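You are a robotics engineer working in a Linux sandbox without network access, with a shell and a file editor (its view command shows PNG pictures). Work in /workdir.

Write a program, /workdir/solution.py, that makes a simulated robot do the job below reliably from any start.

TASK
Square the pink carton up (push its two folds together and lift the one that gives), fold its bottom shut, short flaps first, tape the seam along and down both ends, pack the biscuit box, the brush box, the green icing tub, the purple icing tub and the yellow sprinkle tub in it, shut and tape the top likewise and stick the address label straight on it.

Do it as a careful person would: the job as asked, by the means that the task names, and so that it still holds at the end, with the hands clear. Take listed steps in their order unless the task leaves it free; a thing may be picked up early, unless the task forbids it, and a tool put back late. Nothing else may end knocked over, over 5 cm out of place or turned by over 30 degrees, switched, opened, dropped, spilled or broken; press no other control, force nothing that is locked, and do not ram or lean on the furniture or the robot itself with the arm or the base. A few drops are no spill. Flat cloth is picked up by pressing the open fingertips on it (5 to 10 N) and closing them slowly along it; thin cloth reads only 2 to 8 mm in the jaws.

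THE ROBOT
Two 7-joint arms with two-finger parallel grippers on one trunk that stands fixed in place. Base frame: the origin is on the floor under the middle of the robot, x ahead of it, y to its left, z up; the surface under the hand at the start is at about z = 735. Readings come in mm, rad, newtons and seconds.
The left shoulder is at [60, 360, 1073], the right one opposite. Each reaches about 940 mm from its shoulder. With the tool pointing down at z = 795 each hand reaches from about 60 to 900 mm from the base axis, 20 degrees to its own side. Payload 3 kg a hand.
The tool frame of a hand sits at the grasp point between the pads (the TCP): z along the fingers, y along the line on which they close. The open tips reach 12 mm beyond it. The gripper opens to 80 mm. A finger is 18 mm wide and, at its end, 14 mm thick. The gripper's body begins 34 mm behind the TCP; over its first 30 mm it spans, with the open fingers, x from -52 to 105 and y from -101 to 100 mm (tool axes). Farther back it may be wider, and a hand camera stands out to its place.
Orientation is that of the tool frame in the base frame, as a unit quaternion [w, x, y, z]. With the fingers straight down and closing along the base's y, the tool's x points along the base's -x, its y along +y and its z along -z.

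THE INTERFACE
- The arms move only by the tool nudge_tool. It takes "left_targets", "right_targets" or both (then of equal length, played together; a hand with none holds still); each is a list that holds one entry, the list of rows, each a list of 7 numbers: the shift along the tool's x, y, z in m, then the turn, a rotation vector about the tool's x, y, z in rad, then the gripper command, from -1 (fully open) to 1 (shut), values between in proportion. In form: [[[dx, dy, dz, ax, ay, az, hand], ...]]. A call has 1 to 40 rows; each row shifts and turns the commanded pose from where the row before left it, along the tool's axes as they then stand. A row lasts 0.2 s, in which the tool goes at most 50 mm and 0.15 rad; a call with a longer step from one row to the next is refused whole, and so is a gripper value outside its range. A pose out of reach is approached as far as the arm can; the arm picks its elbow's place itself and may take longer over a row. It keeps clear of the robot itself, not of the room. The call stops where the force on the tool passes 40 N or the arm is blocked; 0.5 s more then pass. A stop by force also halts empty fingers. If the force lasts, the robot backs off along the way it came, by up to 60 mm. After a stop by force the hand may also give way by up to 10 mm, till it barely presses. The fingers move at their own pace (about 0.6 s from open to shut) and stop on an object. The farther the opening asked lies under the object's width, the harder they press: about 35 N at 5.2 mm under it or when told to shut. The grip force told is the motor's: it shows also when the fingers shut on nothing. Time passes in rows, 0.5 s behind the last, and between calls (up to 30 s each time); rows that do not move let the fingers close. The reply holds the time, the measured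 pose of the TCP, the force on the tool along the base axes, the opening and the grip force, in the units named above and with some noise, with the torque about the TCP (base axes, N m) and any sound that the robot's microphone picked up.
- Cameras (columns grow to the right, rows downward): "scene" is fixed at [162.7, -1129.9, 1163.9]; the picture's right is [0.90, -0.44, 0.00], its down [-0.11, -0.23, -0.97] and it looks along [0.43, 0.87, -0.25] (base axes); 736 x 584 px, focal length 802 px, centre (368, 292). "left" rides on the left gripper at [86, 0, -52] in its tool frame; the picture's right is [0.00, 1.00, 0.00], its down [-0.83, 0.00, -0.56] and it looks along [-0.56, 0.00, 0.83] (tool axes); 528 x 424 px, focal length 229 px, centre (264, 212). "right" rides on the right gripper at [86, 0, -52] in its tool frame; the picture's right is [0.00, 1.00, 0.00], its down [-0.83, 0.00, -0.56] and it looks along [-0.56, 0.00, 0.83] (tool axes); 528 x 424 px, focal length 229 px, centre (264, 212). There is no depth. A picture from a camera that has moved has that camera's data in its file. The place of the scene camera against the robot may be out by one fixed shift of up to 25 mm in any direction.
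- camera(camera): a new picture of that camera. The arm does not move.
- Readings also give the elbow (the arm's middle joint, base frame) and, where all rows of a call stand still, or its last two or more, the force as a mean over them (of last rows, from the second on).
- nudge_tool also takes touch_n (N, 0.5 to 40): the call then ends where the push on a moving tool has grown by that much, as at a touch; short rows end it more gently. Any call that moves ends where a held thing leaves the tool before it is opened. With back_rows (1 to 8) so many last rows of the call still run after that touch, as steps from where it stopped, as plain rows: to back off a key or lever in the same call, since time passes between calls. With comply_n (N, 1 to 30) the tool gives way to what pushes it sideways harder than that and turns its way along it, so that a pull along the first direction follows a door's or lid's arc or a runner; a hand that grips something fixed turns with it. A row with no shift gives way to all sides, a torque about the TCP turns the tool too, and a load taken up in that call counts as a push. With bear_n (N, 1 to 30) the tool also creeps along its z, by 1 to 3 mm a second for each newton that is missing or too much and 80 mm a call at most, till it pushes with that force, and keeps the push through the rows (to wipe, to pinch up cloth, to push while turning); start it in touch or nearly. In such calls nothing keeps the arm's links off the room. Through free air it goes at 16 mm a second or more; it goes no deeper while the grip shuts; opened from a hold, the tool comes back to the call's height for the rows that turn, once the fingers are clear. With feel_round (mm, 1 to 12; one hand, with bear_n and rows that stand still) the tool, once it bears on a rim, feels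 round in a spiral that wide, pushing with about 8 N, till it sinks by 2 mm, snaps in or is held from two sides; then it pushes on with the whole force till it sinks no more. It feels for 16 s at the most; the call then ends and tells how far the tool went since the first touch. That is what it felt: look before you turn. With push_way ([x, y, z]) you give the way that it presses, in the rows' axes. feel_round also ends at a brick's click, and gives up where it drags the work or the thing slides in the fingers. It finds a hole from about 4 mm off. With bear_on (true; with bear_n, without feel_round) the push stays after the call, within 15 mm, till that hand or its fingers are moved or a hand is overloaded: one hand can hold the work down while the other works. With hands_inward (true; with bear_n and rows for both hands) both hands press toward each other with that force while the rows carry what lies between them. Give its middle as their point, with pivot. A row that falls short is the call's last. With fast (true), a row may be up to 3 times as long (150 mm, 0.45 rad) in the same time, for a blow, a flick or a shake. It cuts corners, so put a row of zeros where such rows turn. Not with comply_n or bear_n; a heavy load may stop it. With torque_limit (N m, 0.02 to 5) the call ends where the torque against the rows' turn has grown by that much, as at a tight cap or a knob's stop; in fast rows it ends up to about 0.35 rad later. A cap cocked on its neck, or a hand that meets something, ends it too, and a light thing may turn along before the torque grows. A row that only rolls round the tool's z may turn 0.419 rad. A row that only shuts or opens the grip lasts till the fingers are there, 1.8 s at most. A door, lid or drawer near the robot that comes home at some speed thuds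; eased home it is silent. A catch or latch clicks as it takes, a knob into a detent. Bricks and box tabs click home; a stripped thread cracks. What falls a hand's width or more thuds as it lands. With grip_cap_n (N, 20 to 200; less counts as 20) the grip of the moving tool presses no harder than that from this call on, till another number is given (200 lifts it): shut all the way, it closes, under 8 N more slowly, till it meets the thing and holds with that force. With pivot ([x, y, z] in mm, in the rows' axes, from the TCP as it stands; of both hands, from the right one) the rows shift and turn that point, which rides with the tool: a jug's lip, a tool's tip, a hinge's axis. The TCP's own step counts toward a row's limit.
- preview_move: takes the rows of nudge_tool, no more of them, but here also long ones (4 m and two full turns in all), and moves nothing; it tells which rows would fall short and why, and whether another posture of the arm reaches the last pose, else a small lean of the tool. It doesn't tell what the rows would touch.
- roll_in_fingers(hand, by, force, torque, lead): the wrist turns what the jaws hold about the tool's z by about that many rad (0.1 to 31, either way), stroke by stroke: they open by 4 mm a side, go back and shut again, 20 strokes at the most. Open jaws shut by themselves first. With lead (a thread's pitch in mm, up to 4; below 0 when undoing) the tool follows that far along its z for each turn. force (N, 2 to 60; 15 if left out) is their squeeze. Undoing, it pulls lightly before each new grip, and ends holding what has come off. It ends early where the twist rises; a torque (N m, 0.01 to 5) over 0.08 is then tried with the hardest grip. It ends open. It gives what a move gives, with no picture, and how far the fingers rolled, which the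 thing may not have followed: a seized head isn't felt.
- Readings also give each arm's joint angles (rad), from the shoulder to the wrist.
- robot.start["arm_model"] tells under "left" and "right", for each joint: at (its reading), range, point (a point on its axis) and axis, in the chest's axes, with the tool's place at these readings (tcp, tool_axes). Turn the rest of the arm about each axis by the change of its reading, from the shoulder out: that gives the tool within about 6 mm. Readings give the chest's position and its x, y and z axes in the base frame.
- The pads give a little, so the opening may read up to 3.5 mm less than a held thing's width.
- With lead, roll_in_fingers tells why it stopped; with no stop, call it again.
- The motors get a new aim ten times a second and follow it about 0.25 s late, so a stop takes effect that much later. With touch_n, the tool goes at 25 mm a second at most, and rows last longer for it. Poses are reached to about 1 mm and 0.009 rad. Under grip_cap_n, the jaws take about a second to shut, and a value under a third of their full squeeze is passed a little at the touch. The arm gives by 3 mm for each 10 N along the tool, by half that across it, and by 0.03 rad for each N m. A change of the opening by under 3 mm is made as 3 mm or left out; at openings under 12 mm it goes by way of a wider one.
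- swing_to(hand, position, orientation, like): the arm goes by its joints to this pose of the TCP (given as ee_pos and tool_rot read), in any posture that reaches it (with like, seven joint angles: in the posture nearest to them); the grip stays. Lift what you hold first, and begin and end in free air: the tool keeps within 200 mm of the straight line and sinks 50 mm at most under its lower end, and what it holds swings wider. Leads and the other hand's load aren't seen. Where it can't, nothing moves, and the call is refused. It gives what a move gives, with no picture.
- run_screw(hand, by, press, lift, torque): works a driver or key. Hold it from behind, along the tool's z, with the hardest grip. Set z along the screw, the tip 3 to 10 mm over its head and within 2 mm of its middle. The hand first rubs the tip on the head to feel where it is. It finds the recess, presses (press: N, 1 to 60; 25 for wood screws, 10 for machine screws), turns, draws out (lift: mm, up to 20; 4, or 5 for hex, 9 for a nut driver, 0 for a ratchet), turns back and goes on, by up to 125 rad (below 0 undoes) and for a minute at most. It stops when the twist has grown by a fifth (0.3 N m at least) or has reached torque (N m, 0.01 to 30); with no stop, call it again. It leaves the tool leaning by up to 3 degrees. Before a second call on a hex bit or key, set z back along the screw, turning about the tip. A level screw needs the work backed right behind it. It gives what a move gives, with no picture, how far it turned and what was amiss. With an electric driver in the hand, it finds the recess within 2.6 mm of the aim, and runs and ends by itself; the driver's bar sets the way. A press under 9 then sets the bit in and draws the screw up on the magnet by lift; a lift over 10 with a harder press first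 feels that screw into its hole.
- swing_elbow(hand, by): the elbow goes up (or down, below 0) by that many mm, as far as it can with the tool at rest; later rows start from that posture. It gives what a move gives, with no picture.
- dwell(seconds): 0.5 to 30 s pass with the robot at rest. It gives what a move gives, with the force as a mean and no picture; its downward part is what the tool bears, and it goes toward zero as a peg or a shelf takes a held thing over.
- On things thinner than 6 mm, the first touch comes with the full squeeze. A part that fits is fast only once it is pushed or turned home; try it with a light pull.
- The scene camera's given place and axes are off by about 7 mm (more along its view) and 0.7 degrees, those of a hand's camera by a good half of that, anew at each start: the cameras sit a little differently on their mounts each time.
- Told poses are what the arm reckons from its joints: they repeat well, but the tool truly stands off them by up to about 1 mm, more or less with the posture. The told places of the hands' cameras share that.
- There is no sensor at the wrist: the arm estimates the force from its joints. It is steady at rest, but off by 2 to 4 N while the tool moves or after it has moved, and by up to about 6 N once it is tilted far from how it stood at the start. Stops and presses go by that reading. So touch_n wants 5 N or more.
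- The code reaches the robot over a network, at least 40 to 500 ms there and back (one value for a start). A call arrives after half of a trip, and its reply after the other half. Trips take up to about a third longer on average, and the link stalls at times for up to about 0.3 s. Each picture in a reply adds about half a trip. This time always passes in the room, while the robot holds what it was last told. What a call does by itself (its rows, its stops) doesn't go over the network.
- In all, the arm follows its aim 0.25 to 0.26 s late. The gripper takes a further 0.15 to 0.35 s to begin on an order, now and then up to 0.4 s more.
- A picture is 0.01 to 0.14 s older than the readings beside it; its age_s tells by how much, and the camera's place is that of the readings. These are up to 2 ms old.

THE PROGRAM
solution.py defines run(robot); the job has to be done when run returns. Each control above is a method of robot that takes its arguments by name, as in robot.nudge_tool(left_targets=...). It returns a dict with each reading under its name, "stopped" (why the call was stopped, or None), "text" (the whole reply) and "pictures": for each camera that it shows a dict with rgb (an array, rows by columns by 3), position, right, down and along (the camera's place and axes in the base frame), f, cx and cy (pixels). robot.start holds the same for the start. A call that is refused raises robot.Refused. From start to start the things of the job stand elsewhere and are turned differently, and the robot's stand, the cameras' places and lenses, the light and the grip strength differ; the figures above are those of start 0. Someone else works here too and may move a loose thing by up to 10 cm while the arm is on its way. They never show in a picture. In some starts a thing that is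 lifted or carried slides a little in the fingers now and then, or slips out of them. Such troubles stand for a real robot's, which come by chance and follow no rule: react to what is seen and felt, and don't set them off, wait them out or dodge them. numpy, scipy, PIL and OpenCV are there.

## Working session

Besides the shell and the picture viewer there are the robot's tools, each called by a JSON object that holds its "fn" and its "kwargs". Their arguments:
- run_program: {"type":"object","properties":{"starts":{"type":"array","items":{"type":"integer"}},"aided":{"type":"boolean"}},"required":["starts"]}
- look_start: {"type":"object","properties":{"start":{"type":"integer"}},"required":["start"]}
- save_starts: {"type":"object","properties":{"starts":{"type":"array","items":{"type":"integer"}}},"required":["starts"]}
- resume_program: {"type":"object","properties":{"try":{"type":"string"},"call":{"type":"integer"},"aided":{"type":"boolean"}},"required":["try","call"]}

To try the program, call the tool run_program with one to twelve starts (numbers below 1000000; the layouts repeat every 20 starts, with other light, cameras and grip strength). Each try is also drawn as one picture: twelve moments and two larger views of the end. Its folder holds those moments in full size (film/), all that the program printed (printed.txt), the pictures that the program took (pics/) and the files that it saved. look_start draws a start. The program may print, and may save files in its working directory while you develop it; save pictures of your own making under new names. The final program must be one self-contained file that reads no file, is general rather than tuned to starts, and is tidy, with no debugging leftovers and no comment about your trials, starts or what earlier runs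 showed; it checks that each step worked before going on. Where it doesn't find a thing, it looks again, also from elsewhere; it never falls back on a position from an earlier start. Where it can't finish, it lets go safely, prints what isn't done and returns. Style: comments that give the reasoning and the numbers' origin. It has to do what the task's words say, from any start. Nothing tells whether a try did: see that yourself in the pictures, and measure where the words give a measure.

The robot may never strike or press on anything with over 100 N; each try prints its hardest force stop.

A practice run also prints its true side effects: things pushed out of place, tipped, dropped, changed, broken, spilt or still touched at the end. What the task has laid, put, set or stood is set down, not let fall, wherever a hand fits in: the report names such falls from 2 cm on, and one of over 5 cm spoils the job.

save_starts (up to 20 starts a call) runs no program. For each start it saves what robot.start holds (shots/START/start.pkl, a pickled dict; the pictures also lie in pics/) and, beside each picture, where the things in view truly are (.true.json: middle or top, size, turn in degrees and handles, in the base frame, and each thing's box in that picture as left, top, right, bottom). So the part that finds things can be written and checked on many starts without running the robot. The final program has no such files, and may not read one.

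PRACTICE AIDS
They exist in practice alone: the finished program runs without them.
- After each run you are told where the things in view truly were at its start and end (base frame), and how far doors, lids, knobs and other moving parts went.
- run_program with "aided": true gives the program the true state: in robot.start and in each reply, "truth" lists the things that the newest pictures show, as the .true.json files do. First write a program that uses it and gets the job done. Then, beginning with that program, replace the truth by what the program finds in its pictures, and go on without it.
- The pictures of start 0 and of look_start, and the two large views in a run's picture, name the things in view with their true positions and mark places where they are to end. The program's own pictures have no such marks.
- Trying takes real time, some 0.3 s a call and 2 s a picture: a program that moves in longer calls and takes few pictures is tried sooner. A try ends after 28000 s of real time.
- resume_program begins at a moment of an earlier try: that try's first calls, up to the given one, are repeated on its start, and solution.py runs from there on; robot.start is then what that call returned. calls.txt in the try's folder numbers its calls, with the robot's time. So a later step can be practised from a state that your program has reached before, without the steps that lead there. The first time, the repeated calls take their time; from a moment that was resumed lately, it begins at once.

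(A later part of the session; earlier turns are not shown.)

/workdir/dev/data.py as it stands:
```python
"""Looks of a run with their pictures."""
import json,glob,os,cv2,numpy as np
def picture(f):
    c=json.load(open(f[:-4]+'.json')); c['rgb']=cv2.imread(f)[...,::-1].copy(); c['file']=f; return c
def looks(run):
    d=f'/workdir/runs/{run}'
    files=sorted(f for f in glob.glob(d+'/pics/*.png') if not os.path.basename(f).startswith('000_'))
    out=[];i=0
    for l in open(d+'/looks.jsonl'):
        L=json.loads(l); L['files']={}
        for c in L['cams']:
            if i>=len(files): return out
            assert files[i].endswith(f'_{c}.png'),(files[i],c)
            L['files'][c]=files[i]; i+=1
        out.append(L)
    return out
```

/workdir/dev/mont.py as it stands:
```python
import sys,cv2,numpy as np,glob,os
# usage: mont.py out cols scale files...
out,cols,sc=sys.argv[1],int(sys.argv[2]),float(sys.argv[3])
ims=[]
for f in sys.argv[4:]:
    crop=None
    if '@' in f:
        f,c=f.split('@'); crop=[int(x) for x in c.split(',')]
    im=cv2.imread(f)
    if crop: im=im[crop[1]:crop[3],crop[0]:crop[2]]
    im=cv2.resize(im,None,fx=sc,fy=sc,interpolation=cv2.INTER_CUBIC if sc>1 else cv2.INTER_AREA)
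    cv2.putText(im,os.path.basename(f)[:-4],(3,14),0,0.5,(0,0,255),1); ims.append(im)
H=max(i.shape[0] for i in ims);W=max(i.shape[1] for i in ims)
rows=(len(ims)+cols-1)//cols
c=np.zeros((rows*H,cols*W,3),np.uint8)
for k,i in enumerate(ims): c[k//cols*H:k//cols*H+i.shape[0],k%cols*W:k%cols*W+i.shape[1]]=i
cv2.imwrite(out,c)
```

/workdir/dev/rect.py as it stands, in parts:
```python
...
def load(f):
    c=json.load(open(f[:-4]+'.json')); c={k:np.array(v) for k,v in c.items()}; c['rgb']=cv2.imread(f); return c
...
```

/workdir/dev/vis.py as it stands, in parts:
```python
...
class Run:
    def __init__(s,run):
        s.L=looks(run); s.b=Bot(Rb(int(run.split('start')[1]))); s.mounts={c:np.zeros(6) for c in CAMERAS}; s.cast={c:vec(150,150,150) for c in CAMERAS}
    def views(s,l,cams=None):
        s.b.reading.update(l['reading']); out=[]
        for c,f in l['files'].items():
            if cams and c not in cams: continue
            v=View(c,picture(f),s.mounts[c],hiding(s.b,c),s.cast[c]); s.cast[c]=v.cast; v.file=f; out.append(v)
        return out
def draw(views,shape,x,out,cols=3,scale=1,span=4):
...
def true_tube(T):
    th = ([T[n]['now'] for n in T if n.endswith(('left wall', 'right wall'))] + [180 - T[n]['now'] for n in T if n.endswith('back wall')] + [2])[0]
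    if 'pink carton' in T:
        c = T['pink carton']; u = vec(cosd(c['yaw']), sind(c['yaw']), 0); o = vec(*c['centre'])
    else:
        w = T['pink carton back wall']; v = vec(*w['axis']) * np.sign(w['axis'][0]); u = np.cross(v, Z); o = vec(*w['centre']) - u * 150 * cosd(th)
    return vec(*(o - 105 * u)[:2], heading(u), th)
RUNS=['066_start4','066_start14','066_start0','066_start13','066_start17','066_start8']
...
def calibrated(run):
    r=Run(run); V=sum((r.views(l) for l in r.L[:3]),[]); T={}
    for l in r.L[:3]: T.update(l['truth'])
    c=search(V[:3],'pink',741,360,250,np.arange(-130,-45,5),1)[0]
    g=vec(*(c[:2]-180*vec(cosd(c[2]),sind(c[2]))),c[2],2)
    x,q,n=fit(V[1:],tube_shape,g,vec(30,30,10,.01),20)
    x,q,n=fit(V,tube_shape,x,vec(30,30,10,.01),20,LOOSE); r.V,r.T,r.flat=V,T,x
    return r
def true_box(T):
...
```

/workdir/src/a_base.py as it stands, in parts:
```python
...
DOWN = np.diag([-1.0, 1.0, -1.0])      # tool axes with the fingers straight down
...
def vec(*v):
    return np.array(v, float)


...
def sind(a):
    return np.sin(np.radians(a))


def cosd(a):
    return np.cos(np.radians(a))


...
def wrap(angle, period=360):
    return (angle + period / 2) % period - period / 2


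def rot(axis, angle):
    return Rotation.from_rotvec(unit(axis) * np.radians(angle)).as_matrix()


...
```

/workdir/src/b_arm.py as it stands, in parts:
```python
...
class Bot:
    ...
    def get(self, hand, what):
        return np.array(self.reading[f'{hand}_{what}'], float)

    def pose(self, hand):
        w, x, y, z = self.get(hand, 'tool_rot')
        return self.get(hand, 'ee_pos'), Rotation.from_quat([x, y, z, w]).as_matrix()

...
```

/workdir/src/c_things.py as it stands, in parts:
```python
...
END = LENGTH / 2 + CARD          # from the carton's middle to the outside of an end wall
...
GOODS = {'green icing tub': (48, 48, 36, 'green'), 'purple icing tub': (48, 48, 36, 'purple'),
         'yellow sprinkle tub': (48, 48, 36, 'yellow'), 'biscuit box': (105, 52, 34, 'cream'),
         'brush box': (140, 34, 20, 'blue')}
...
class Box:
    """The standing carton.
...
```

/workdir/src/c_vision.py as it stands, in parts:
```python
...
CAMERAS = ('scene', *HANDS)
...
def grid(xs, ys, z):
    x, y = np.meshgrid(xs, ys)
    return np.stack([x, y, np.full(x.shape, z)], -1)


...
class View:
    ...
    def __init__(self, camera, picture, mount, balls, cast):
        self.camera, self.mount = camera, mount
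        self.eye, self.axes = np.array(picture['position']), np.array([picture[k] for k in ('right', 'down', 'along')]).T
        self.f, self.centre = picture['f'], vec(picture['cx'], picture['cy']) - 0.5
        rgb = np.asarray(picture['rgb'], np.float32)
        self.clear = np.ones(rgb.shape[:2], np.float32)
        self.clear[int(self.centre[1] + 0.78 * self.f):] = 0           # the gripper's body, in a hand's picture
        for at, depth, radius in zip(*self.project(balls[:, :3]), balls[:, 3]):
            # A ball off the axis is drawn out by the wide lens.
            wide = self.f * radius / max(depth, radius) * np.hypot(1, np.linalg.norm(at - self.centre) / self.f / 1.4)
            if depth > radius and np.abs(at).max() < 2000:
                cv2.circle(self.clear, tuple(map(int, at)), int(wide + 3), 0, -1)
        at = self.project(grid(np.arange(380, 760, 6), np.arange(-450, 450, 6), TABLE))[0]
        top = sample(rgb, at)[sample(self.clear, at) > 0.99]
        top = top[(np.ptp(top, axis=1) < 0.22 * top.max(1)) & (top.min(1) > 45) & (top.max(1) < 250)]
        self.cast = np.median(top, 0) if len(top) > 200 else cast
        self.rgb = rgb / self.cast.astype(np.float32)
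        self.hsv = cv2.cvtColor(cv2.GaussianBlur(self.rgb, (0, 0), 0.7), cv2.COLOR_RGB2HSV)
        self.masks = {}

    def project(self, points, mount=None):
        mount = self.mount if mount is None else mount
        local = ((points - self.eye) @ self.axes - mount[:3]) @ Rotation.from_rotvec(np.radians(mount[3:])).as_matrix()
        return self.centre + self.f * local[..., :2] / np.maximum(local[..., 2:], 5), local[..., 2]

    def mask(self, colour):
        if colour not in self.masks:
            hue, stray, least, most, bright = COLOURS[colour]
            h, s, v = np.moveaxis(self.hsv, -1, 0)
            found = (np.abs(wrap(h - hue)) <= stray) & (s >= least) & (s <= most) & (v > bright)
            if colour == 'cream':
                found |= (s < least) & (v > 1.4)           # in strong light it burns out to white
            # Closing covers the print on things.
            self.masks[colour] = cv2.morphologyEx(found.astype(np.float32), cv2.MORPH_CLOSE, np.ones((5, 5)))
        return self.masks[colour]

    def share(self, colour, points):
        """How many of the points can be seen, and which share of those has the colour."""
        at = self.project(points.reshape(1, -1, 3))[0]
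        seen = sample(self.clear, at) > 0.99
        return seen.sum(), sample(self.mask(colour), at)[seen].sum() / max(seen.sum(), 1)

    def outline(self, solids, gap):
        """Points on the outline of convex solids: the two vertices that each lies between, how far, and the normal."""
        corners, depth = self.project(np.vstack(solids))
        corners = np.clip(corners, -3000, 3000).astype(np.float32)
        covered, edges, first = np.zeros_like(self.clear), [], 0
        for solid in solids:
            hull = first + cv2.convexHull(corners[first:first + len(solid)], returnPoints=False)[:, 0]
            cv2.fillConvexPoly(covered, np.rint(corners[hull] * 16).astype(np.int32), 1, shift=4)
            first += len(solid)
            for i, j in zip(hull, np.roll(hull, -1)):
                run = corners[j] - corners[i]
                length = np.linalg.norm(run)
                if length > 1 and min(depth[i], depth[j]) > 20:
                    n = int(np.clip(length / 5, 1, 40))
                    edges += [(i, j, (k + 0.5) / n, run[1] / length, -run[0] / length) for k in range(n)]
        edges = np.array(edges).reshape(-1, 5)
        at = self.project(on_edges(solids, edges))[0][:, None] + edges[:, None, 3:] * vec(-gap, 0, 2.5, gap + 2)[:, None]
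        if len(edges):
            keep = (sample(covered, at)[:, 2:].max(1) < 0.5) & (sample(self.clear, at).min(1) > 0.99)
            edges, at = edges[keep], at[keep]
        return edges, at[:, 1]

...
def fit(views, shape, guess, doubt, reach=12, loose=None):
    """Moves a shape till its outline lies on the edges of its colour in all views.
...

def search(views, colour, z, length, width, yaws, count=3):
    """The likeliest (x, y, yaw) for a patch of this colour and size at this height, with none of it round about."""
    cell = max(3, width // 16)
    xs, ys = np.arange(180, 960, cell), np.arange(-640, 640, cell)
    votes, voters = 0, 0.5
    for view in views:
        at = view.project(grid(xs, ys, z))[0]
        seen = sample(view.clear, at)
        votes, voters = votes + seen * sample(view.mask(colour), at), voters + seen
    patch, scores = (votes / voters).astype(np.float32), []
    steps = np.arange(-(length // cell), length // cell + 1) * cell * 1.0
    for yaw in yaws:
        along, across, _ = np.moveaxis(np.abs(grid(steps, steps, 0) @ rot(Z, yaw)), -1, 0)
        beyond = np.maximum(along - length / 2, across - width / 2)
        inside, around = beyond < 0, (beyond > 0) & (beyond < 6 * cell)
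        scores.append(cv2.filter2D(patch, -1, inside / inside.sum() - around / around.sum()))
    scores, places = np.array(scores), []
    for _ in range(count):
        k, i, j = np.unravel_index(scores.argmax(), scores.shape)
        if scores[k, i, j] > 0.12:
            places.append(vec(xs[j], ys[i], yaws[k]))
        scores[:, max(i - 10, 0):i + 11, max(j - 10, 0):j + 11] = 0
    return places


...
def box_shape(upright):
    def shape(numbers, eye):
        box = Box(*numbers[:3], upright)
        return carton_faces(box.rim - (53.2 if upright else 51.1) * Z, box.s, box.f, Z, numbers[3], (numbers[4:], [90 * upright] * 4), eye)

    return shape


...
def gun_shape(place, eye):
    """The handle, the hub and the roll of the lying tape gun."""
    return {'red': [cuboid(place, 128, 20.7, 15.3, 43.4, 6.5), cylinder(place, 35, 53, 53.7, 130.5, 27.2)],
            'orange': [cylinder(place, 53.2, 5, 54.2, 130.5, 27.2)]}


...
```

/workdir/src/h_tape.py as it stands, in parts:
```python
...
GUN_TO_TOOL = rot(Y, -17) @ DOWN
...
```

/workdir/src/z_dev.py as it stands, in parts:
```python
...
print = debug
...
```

```bash
cd /workdir; mkdir -p dev/old && cp -r src dev/old/src_aided && git init -q 2>/dev/null; python3 - <<'E'
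s=open('src/c_vision.py').read()
s=s.replace("""        self.rgb = rgb / self.cast.astype(np.float32)
""","""        self.burnt = 255 / self.cast.max()             # white is clipped, and has to stay white
        self.rgb = np.minimum(rgb / self.cast, self.burnt).astype(np.float32)
""")
s=s.replace("""            found = (np.abs(wrap(h - hue)) <= stray) & (s >= least) & (s <= most) & (v > bright)
            if colour == 'cream':
                found |= (s < least) & (v > 1.4)           # in strong light it burns out to white
""","""            found = (np.abs(wrap(h - hue)) <= stray) & (s >= least) & (s <= most) & (v > min(bright, 0.92 * self.burnt))
            if colour == 'cream':                          # in strong light it fades to white
                found |= (s < least) & (v > min(1.4, 0.95 * self.burnt))
""")
s=s.replace("""    def outline(self, solids, gap):
        \"\"\"Points on the outline of convex solids: the two vertices that each lies between, how far, and the normal.\"\"\"
        corners, depth = self.project(np.vstack(solids))
        corners = np.clip(corners, -3000, 3000).astype(np.float32)
        covered, edges, first = np.zeros_like(self.clear), [], 0
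        for solid in solids:
            hull = first + cv2.convexHull(corners[first:first + len(solid)], returnPoints=False)[:, 0]
            cv2.fillConvexPoly(covered, np.rint(corners[hull] * 16).astype(np.int32), 1, shift=4)
            first += len(solid)
            for i, j""","""    def draw(self, solids):
        \"\"\"What convex solids cover of the picture; also their vertices' pixels and depths, and which make their hulls.\"\"\"
        corners, depth = self.project(np.vstack(solids))
        corners = np.clip(corners, -3000, 3000).astype(np.float32)
        covered, hulls, first = np.zeros_like(self.clear), [], 0
        for solid in solids:
            hulls.append(first + cv2.convexHull(corners[first:first + len(solid)], returnPoints=False)[:, 0])
            cv2.fillConvexPoly(covered, np.rint(corners[hulls[-1]] * 16).astype(np.int32), 1, shift=4)
            first += len(solid)
        return covered, corners, depth, hulls

    def outline(self, solids, gap):
        \"\"\"Points on the solids' outline: the two vertices that each lies between, how far along, and the normal.\"\"\"
        (covered, corners, depth, hulls), edges = self.draw(solids), []
        for hull in hulls:
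            for i, j""")
s=s.replace('''def search(views''','''def grope(views, shape, guess, spans):
    """Shifts each number in turn, by up to its span at a time, so that the shape covers most pink and least else."""
    worth = [view.clear * (view.mask('pink') - 0.5) for view in views]

    def merit(numbers):
        covers = sum(np.vdot(view.draw(shape(numbers, view.eye)['pink'])[0], pixels) for view, pixels in zip(views, worth))
        return covers - 200 * np.sum(np.abs(numbers - guess) / (spans + 1e-6))

    numbers = np.array(guess, float)
    for scale in (1, 1, 0.5, 0.25):
        for step in np.diag(spans)[spans > 0]:
            numbers = max((numbers + scale * k * step for k in np.linspace(-1, 1, 7)), key=merit)
    return numbers


def search(views''')
open('src/c_vision.py','w').write(s)
E
cat > dev/v8.py <<'E'
exec(open('/workdir/dev/vis.py').read())
rng=np.random.default_rng(0); M=np.load('/tmp/M.npy')
for ri,run in enumerate(RUNS[:2]):
    r=calibrated(run); last=np.zeros(8); E=[]; t0=time.time(); k=0
    for k,c in enumerate(CAMERAS): r.mounts[c][:]=M[ri,6*k:6*k+6]
    for l in r.L[3:]:
        a=rng.uniform(0,360); off=100*vec(cosd(a),sind(a))
        if l['kind']=='tube':
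            V=r.views(l); tt=true_tube(l['truth']); g=tt+np.r_[off,rng.uniform(-15,15),0]; g[3]=rng.choice([2,89])
            x0=grope(V,tube_shape,g,vec(75,75,15,45)); x,q,n=fit(V,tube_shape,x0,vec(30,30,10,20),20); print(l['n'],'tube',x0-tt,x-tt,round(q,2))
        if l['kind']=='box':
            tb=true_box(l['truth'])
            if tb is None: continue
            up,t,tilt=tb; g=np.where(np.isnan(t),last,t); last=g; V=r.views(l); gun=l['reading']['right_grip_force']>5 and 'seal' in l['step']
            if gun: V=V[:2]
            shut=np.abs(g[4:]-92)<5; k+=1
            x0=grope(V,box_shape(up),g+np.r_[off,rng.uniform(-15,15),0,rng.uniform(-50,50,4)*~shut],np.r_[75,75,15,0,60*~shut])
            x,q,n=fit(V,box_shape(up),x0,np.r_[30,30,10,1.5,np.where(shut,.1,15)],20)
            if abs(x-t)[:2].max()>3 or q<.7 or np.nanmax(abs(x-t))>8: print('  ',l['n'],l['step'],(x0-t).round(),(x-t)[:4],(x-t)[4:].round(),round(q,2),n)
    print(k,time.time()-t0)
E
python3 dev/v8.py
```

```text
16 tube [ 3.5 -0.8 -0.7  0. ] [-1.1  0.5  0.3  0.5] 0.92
22 tube [ 5.7 -2.1 -0.6  0. ] [-0.1  0.7  0.5  0.1] 0.87
34 tube [-2.2 -2.1  0.7 -0.2] [ 0.1  0.8  0.4 -0.1] 0.92
37 tube [ 3.7 -2.1 -1.9 -0.2] [ 0.   0.8  0.4 -0.2] 0.91
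43 tube [ 40.2   8.4 -14.9  -8.5] [ 0.2 -0.3  0.2  0.6] 0.87
   216 splay short [ 3.  5. -1.  0.  4. 27. -2.  3.] [ 0.1  1.2 -0.2  0.3] [ 2. 22.  0. -0.] 0.84 394
   259 pack [  0.   8.   0.   0.  -3.  31. -59.  -6.] [-0.4  0.2  0.2 -0.4] [-1. 42. -1. -2.] 0.84 364
   325 pack [  -0.    0.    1.    0.   -2.    0.   -3. -110.] [ 0.6  1.   0.3 -0.1] [  -1.    0.   -2. -111.] 0.63 307
   345 pack [-15.   1.  -6.   0.  -3.  36.  18.  -9.] [-0.1  0.2  0.1 -0.4] [-1. 37. -2. -1.] 0.84 331
31 12.998526573181152
16 tube [-25.  -79.1  -6.3  68.2] [ -48.5 -131.2   -0.2   89.1] 0.25
22 tube [ 3.9 -1.2 -1.7  0. ] [0.1 0.4 0.1 0.1] 0.94
34 tube [-3.2 -0.3  0.2  0.1] [ 0.1  0.7  0.2 -0.2] 0.91
37 tube [ 55.9  21.8 -23.5 -15.7] [ 0.1  0.8  0.1 -0.3] 0.9
43 tube [-11.2   7.1   5.5  -3.7] [-0.1  0.3  0.1  0. ] 0.9
   215 splay short [  0.  -3.  -1.   0. -41.  20.  -2.   3.] [ 0.2 -0.1  0.1  0.1] [-39.  28.  -0.  -0.] 0.86 410
   236 pack [ -1.  -4.   1.   0.   1.  -8.   1. -74.] [ 0.  -0.6  0.6 -0.3] [  -1.    0.   -2. -107.] 0.75 315
   258 pack [  2.   7.   1.   0.  -3.  14. 109.  -8.] [-0.9  0.   0.6  0.3] [ -1.   0. 120.  -3.] 0.66 286
   304 pack [ -2.  -6.  -0.   0.  -1.   5. -64.   0.] [-0.8 -0.3  0.7 -0.7] [  -1.   -1. -109.   -1.] 0.69 297
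   326 pack [ 33.  -9. -26.   0. 106.  89. 106.  67.] [ 34.9   4.3 -26.    0.2] [107.  89.  83.  79.] 0.12 54
   340 pack [ 142.   64.   -7.    0.  -65.  -25.   94. -111.] [153.5  68.1 -12.4   0.1] [ -65.   -9.   94. -115.] 0.1 45
   346 pack [ 169.   84.  -19.    0.  139.  -19.  163. -108.] [161.2  67.  -19.    0.3] [ 138.   -0.  163. -111.] 0.08 30
   360 pack [ 10. -10.   4.   0.   7.  58.  14. 108.] [-1.2  0.3  1.  -0.4] [ -1.  45.  -2. 117.] 0.66 298
   386 pack [-0. -3. -0.  0. -1. 23.  2.  1.] [-0.2 -0.8 -0.3 -0.1] [ 0. 20.  0.  0.] 0.85 344
   418 top seal [-5. -1. -1.  0.  0.  0. 58.  4.] [-0.2 -1.   0.3 -0.1] [ 0.  0. 60.  1.] 0.81 398
   439 top seal [ 3. -1.  2.  0.  0.  0.  0.  0.] [-0.1 -4.1  0.4 -1.9] [ 0.  0. -0. -0.] 0.7 163
39 15.579516172409058
```

```bash
cd /workdir; cat > dev/v7.py <<'E'
exec(open('/workdir/dev/vis.py').read())
r=calibrated(RUNS[1]); ims=[]
for l in r.L:
    if l['n']<326: 
        if l['n']>290: r.views(l)
        continue
    if l['n']==326: V=r.views(l)
for v in V:
    print(v.cast)
    a=np.clip(v.rgb[...,::-1]*150,0,255).astype(np.uint8); m=(np.dstack([v.mask('pink'),v.clear*.3,v.mask('pink')])*255).astype(np.uint8); ims.append(cv2.resize(np.vstack([a,m]),(528,848)))
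cv2.imwrite('v/a.png',np.hstack(ims))
E
python3 dev/v7.py
```

```text
[149.8 151.6 146.3]
[128.5 126.  107.4]
[150.8 157.  157.2]
```

View /workdir/v/a.png

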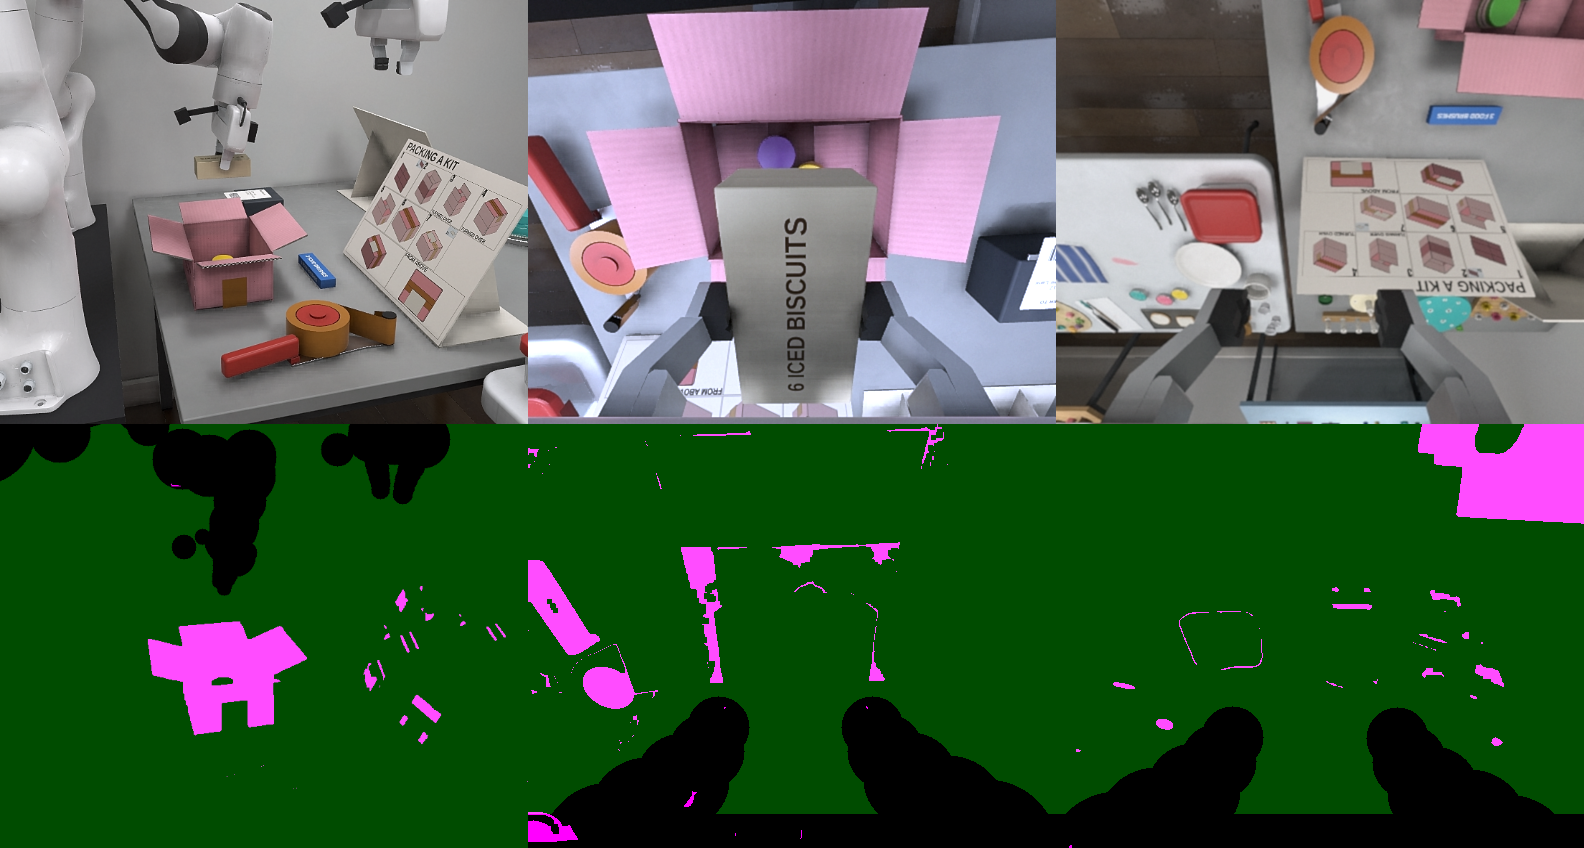

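```bash
cd /workdir; python3 - <<'E'
s=open('src/c_vision.py').read()
a=s.index("        top = top[(np.ptp"); b=s.index("        self.burnt")
s=s[:a]+'''        top = top[(top.min(1) > 45) & (top.max(1) < 250)]
        if cast is None:                               # a camera keeps its tint; only its exposure changes
            cast = np.median(top[np.ptp(top, axis=1) < 0.22 * top.max(1)], 0)
        greys = (top / cast)[np.ptp(top / cast, axis=1) < 0.07 * (top / cast).max(1)]
        self.cast = cast * (np.median(greys) if len(greys) > 200 else 1)
'''+s[b:]
s=s.replace("""            numbers = max((numbers + scale * k * step for k in np.linspace(-1, 1, 7)), key=merit)
""","""            tries = numbers + scale * np.linspace(-1, 1, 7)[:, None] * step
            tries[:, 4:] = np.clip(tries[:, 4:], -80, 92)          # where flaps can be
            numbers = max(tries, key=merit)
""")
open('src/c_vision.py','w').write(s)
s=open('dev/vis.py').read()
s=s.replace("s.cast={c:vec(150,150,150) for c in CAMERAS}","s.cast={c:None for c in CAMERAS}")
open('dev/vis.py','w').write(s)
E
python3 dev/v8.py | tail -12
cat > dev/v9.py <<'E'
exec(open('/workdir/dev/vis.py').read())
M=np.load('/tmp/M.npy')
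GUN_GRIP=vec(55,0,0); GUN_TO_TOOL = rot(Y, -17) @ DOWN
for ri,run in enumerate(RUNS[:3]):
    r=calibrated(run); print(run); box=None
    for k,c in enumerate(CAMERAS): r.mounts[c][:]=M[ri,6*k:6*k+6]
    for l in r.L[3:]:
        if l['kind'] in('box','far') and true_box(l['truth']): up,t,_=true_box(l['truth']); box=Box(*t[:3],up)
        if l['kind'].startswith('packed'):
            name=l['kind'][7:]; L,W,H,c=GOODS[name]; v=r.views(l)[0]; z=741+H+{'bis':36,'bru':70}.get(name[:3],0)
            P=grid(np.arange(-100,101,4),np.arange(-70,71,4),0)@rot(Z,box.yaw).T+vec(*box.rim[:2],z)
            n,s=v.share(c,P); print('  ',name,n,'area share %.2f'%(n*s*16/(L*W)))
        if l['kind']=='far' or (l['kind']=='box' and 'seal' in l['step'] and l['reading']['right_grip_force']<5):
            for v in r.views(l):
                out=[]
                for P in (box.top+np.arange(-100,101,5)[:,None]*box.s,*(box.top+k*END*box.s-np.arange(5,35,3)[:,None]*Z for k in (-1,1))):
                    out.append('%d/%.2f'%v.share('orange',P))
                print('  ',l['n'],l['kind'],v.camera,out)
        if l['kind']=='gun in hand':
            V=r.views(l); p,R=r.b.pose('right'); A=R@GUN_TO_TOOL.T
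            def shape(x,eye):
                B=A@Rotation.from_rotvec(np.radians(x[3:])).as_matrix()
                return {c:[(s-vec(55,0,764))@B.T+p+A@x[:3] for s in S] for c,S in gun_shape(vec(0,0,0),eye).items()}
            t=l['truth'].get('red tape gun'); tr=A.T@(vec(*t['handles'][0])-p)+GUN_GRIP if t else None; tc=A.T@(vec(*t['centre'])-p)+GUN_GRIP if t else None
            x,q,n=fit(V[:1],shape,np.zeros(6),vec(3,.3,3,.5,4,1),12); print('  gun',l['n'],x,round(q,2),n,'true handle',tr,'centre',tc)
            if ri==0 and l['n']==120: draw(V,shape,x,'v/a.png',2,1.3)
E
python3 dev/v9.py
```

```text
34 tube [-3.2 -0.3  0.2  0.1] [ 0.1  0.7  0.2 -0.2] 0.91
37 tube [ 55.9  21.8 -23.5 -15.7] [ 0.1  0.8  0.2 -0.3] 0.9
43 tube [-11.2   7.1   5.5  -3.7] [-0.1  0.3  0.1  0. ] 0.91
   215 splay short [  0.  -3.   1.   0. -41.  20.  -1.   1.] [ 0.3 -0.1  0.1  0.1] [-39.  28.  -0.  -0.] 0.86 410
   236 pack [-1. -4.  1.  0.  1. 42.  1.  1.] [-0.1 -1.5  0.6  0.2] [-2. 39. -2.  1.] 0.8 326
   258 pack [-11.   1.  -1.   0.   0.  -3. 109.  17.] [-1.  -0.1  0.6  0.2] [ -1.   0. 120.  -3.] 0.66 286
   326 pack [-42.  -9.  18.   0.  66.  -8.  91.  62.] [-1.8 -0.6  1.9 -1. ] [ 93.  -3. 102.  15.] 0.33 177
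   360 pack [ 10. -10.   4.   0.   7.  58.  14. 108.] [-1.2  0.2  1.  -0.4] [ -1.  45.  -2. 117.] 0.66 296
   386 pack [-0. -3. -0.  0.  0. 23.  2.  1.] [-0.2 -0.9 -0.3 -0.1] [ 0. 20.  0.  0.] 0.85 343
   418 top seal [-5. -1. -1.  0. -3. -3. 58.  4.] [-0.2 -0.9  0.4 -0.1] [-3. -3. 60.  1.] 0.8 397
   439 top seal [ 3. -1.  2.  0. -3. -3.  0.  0.] [-0.2 -4.1  0.4 -1.8] [-3. -3. -0. -0.] 0.7 163
39 16.18249797821045
066_start4
   85 box scene ['41/0.00', '10/0.00', '10/0.00']
   85 box left ['13/0.00', '0/0.00', '10/0.00']
   85 box right ['34/0.00', '10/0.00', '0/0.00']
  gun 96 [-0.4  0.  -1.5 -0.   0.2 -0. ] 0.57 43 true handle [-0.5 -0.3  0.4] centre [92.3 17.7 -0.7]
  gun 120 [-0.2  0.  -1.1  0.  -0.4 -0. ] 0.72 33 true handle [ 1.5 -0.2  0.5] centre [95.  16.9 -0. ]
  gun 170 [ 1.6 -0.  -1.5  0.   0.6  0.1] 0.56 44 true handle [0.9 1.4 0.9] centre [93.9 18.7 -1.2]
   180 box scene ['41/0.81', '10/1.00', '10/0.46']
   180 box left ['13/0.85', '0/0.00', '10/0.84']
   180 box right ['35/1.00', '10/1.00', '0/0.00']
   182 far left ['41/0.00', '10/0.00', '10/1.00']
   green icing tub 1768 area share 0.76
   purple icing tub 1820 area share 0.72
   yellow sprinkle tub 1836 area share 0.22
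   biscuit box 1836 area share 1.04
   brush box 1836 area share 1.04
   371 box scene ['41/0.00', '10/0.00', '10/0.00']
   371 box left ['34/0.00', '0/0.00', '10/0.00']
   371 box right ['36/0.00', '10/0.00', '0/0.00']
  gun 382 [ 0.5 -0.  -0.7 -0.   0.1  0.1] 0.59 42 true handle [-0.3 -0.3  0.8] centre [93.9 17.9  0.1]
  gun 406 [ 2.1 -0.  -0.2  0.   0.  -0.1] 0.54 37 true handle [ 3.3 -0.3  1.4] centre [96.9 17.4  0.2]
  gun 453 [ 3.1 -0.  -0.6  0.   0.1  0.4] 0.57 39 true handle [3.1 0.6 1. ] centre [97.1 17.8 -0.3]
   463 box scene ['41/0.93', '10/1.00', '10/0.70']
   463 box left ['35/1.00', '0/0.00', '10/1.00']
   463 box right ['36/1.00', '10/1.00', '0/0.00']
   465 far left ['41/0.85', '10/0.79', '10/1.00']
066_start14
   85 box scene ['41/0.00', '10/0.00', '10/0.00']
   85 box left ['7/0.00', '0/0.00', '10/0.00']
   85 box right ['30/0.00', '10/0.00', '0/0.00']
  gun 96 [ 0.9 -0.   0.   0.  -0.6 -0.2] 0.88 64 true handle [0.7 0.4 0.1] centre [93.8 17.2 -0. ]
  gun 120 [ 0.9  0.  -1.2  0.  -0.8 -0. ] 0.72 38 true handle [ 1.5  0.2 -0.3] centre [94.9 17.1 -0.9]
  gun 169 [ 1.6 -0.  -0.4  0.  -0.2 -0.1] 0.85 62 true handle [ 1.   0.4 -0.3] centre [94.5 16.9 -1.1]
   179 box scene ['41/1.00', '10/1.00', '10/0.83']
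   179 box left ['8/1.00', '0/0.00', '10/1.00']
   179 box right ['30/1.00', '10/1.00', '0/0.00']
   181 far left ['41/0.99', '10/1.00', '10/1.00']
   green icing tub 1826 area share 0.76
   purple icing tub 1828 area share 0.74
   yellow sprinkle tub 1836 area share 0.75
   biscuit box 1836 area share 1.09
   brush box 1836 area share 0.98
   418 box scene ['41/0.00', '10/0.00', '10/0.00']
   418 box left ['21/0.00', '0/0.00', '10/0.00']
   418 box right ['41/0.00', '10/0.00', '10/0.00']
  gun 429 [ 1.6 -0.   0.2  0.  -0.5 -0.2] 0.84 56 true handle [ 1.  -0.6 -0.2] centre [95.3 16.7 -0.1]
  gun 453 [ 1.7  0.  -0.8  0.  -0.6 -0. ] 0.77 24 true handle [2.3 0.2 0.1] centre [95.7 17.4  0.2]
  gun 504 [ 2.4 -0.   0.1  0.  -0.2 -0.2] 0.82 55 true handle [ 2.3 -0.5  0.2] centre [95.7 16.8 -0.4]
   514 box scene ['41/0.97', '10/1.00', '10/1.00']
   514 box left ['24/1.00', '0/0.00', '10/1.00']
   514 box right ['41/1.00', '10/1.00', '10/1.00']
   516 far left ['41/1.00', '10/1.00', '10/1.00']
066_start0
   85 box scene ['41/0.00', '10/0.00', '10/0.00']
   85 box left ['15/0.00', '0/0.00', '10/0.00']
   85 box right ['41/0.00', '10/0.00', '10/0.00']
  gun 96 [ 0.6 -0.  -0.4  0.  -0.6 -0. ] 0.75 47 true handle [0.9 0.  0.3] centre [93.9 17.7 -0.4]
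  gun 120 [-0.5  0.  -0.8  0.  -1.3  0. ] 0.9 27 true handle [ 1.  -0.1  0.4] centre [94.6 17.3  0.1]
  gun 169 [ 1.2 -0.  -0.6  0.  -0.1  0.1] 0.66 41 true handle [ 1.  -0.3  0.3] centre [95.  16.8  0.2]
   179 box scene ['41/0.92', '10/1.00', '10/1.00']
   179 box left ['15/0.00', '0/0.00', '10/0.93']
   179 box right ['41/1.00', '10/1.00', '10/1.00']
   181 far left ['41/0.00', '10/0.00', '10/1.00']
   green icing tub 1813 area share 0.74
   purple icing tub 1835 area share 0.73
   yellow sprinkle tub 1836 area share 0.78
   biscuit box 1836 area share 1.03
   brush box 1836 area share 0.96
```

View /workdir/v/a.png

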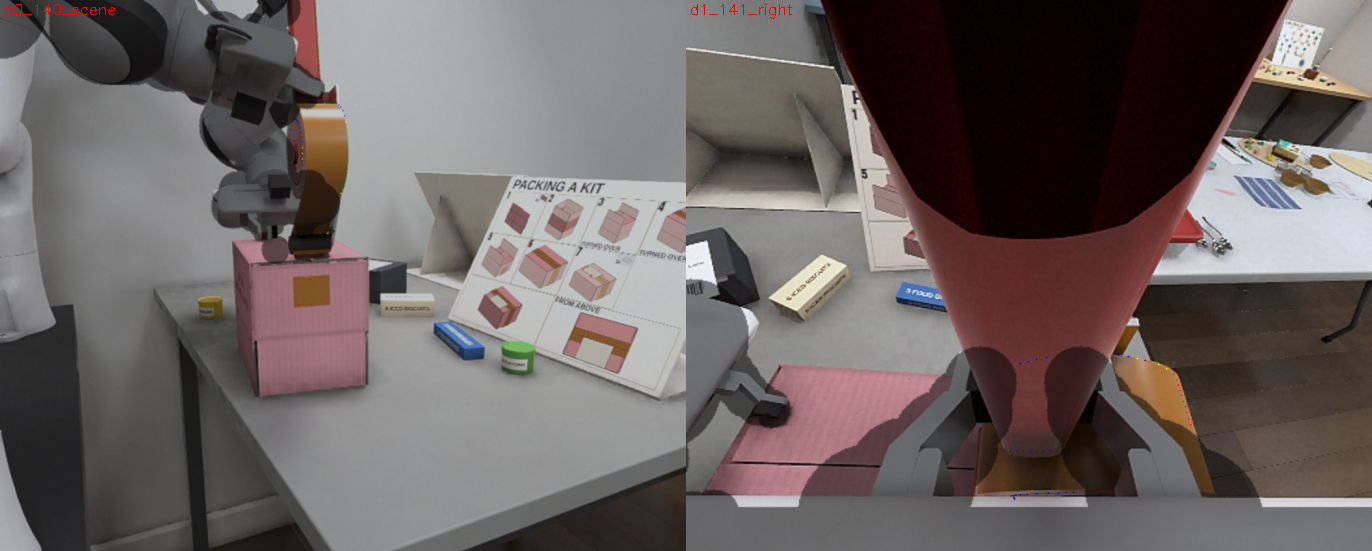

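```bash
cd /workdir; cat > dev/v10.py <<'E'
exec(open('/workdir/dev/vis.py').read())
for run in RUNS[:4]:
    print(run); last=None; out=[]
    for l in looks(run):
        if l['kind'] in('box','gun in hand','far') and l['step'] not in('pack','stand','turn') and true_box(l['truth']):
            up,t,_=true_box(l['truth'])
            if last is not None: out.append(f"{l['n']}{l['step'][-5:]}{(t-last)[:3].round().astype(int).tolist()}")
            last=t
    print(' '.join(out).replace(', ',','))
E
python3 dev/v10.py; grep -n "===== top seal" -A75 runs/066_start14/log.txt | grep -E "cmd|heard" | cut -c1-170 | awk 'NR%2==0' | head -40
```

```text
066_start4
66short[-1,2,0] 76long[-1,-1,1] 85seal[0,0,0] 96seal[0,0,0] 106seal[0,1,1] 120seal[0,0,0] 138seal[0,0,0] 145seal[2,0,0] 170seal[0,-2,0] 180seal[0,0,0] 182seal[0,0,0] 206 long[-18,39,5] 216short[0,-1,0] 223short[-1,-1,-1] 351short[6,13,3] 362 long[0,0,-1] 371 seal[0,0,0] 382 seal[0,0,0] 392 seal[0,0,0] 406 seal[0,1,0] 423 seal[0,0,0] 430 seal[0,-1,0] 453 seal[1,0,0] 463 seal[0,0,0] 465 seal[0,0,0]
066_start14
66short[-2,-1,0] 76long[-1,0,1] 85seal[0,-1,0] 96seal[0,0,0] 106seal[-1,0,0] 120seal[2,2,1] 138seal[0,0,0] 145seal[1,0,0] 169seal[1,-1,0] 179seal[0,0,0] 181seal[0,0,0] 205 long[-17,48,-19] 215short[0,1,0] 222short[0,-1,-1] 398short[12,-50,14] 409 long[0,-1,0] 418 seal[0,1,0] 429 seal[0,0,0] 439 seal[0,0,0] 453 seal[-1,15,-1] 473 seal[0,0,0] 480 seal[0,0,0] 504 seal[0,-1,0] 514 seal[0,0,0] 516 seal[0,0,0]
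066_start0
66short[-1,0,-1] 76long[0,1,2] 85seal[-1,-1,0] 96seal[0,0,0] 106seal[-1,0,0] 120seal[0,1,1] 138seal[0,0,0] 145seal[2,0,0] 169seal[0,-1,0] 179seal[0,0,0] 181seal[0,0,0] 205 long[0,1,-2] 215short[0,1,0] 222short[-1,0,-1] 362short[-18,46,11] 373 long[-1,10,-2]
066_start13
66short[-1,0,0] 76long[-1,0,1] 85seal[0,0,0] 96seal[0,0,0] 106seal[-2,0,0] 120seal[1,2,1] 138seal[0,-1,0] 145seal[2,0,0] 168seal[1,-1,0] 178seal[0,0,0] 180seal[0,0,0] 204 long[36,100,-5] 214short[0,0,0] 221short[0,1,-1]
261-  cmd [-126.  -50.    4.    0.] is [-126.   -50.2    0.3] tq 0.40 F [ 2.8 -4.3 -4.8] w 21.8 L [ 1.3 -0.9 10.4] {'snap': 1}
263-  cmd [-121.  -50.    4.    1.] is [-123.6  -51.4    0.7] tq -0.52 F [ 1.5 -8.3 -4.8] w 21.8 L [ 1.3 -0.9 10.3] {'snap': 1, 'rip': 1}
265-  cmd [-121.  -50.    4.    3.] is [-118.4  -50.3    0.6] tq -0.41 F [ 1.7 -8.1 -6.2] w 22.1 L [ 1.4 -1.  10.4] {'snap': 1, 'rip': 1}
267-  cmd [-121.  -50.    4.    6.] is [-108.6  -49.4    1. ] tq -0.53 F [ 1.4 -7.3 -6.3] w 22.6 L [ 1.4 -0.9 10. ] {'snap': 1, 'rip': 1}
269-  cmd [-121.  -40.    4.    7.] is [-104.4  -38.4    0.1] tq -0.62 F [ 1.5 -8.3 -5.5] w 22.6 L [ 1.4 -0.8 10.2] {'snap': 1, 'rip': 2}
271-   >> heard: rip
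273-  cmd [-121.  -10.    4.    9.] is [-98.9  -7.2   0. ] tq -0.69 F [ 2.5 -8.  -6.1] w 22.8 L [ 1.5 -1.5 10.2] {'snap': 1, 'rip': 3}
276-  cmd [-100.    18.5   10.     0. ] is [-99.3  18.6   1. ] tq 0.21 F [ 2.  -3.1 -5.3] w 21.8 L [ 1.5 -1.4  9.9] {}
278-  cmd [-100.    15.5   10.     0. ] is [-99.7  15.7   1. ] tq 0.30 F [ 3.  -2.6 -5.2] w 21.8 L [ 1.5 -1.4  9.9] {}
280-  cmd [-100.    12.5   10.     0. ] is [-99.6  12.7   0.9] tq 0.38 F [ 2.6 -2.2 -6. ] w 21.8 L [ 1.5 -1.5  9.9] {}
282-  cmd [-100.     9.5   10.     0. ] is [-99.6   9.9   1. ] tq 0.27 F [ 2.  -3.1 -5.4] w 21.8 L [ 1.5 -1.6  9.8] {}
284-   >> heard: rip, rip
286-   >> heard: rip
288-   >> heard: rip, rip
291-   >> heard: rip
293-   >> heard: rip, rip
295-  cmd [98. 24. 76.  0.] is [97.6 23.8 -0.9] tq 0.45 F [ 4.1 -3.5 -5.5] w 21.8 L [ 1.6 -1.5 -2.3] {'rip': 8}
301-  cmd [128.5  -7.   76.    0. ] is [128.3  -6.   -0.2] tq 0.31 F [ 3.8 -4.3 -6.2] w 21.8 L [-1.3 -0.1 13.5] {}
303-  cmd [125.5  -7.   76.    0. ] is [125.9  -5.9   0. ] tq 0.28 F [ 4.1 -2.1 -7.7] w 21.8 L [-1.3 -0.2 13.5] {}
305-  cmd [122.5  -7.   76.    0. ] is [122.9  -5.9   0. ] tq 0.48 F [ 1.9 -2.9 -6.4] w 21.8 L [-1.4 -0.3 13.4] {}
307-   >> heard: rip
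309-  cmd [119. -18.  76.   0.] is [121.8 -18.    0. ] tq 0.63 F [ 3.7  1.9 -6.1] w 21.8 L [-1.  -1.  13.2] {'rip': 1}
311-  cmd [118.5 -28.   76.    0. ] is [121.5 -28.4  -0.2] tq 0.72 F [ 3.4  2.7 -5.6] w 21.8 L [-0.9 -1.3 13.1] {'rip': 2}
313-   >> heard: rip
315-  cmd [116.5 -48.   70.    0. ] is [120.1 -48.5  -1.9] tq 0.86 F [ 3.6  3.7 -6.7] w 21.8 L [-0.4 -2.4 12.8] {}
317-  cmd [116.5 -48.   50.    0. ] is [119.  -47.9   0.8] tq 0.86 F [ 3.6  1.3 -5.9] w 21.8 L [-0.6 -2.3 12.9] {}
319-   >> heard: snap
```

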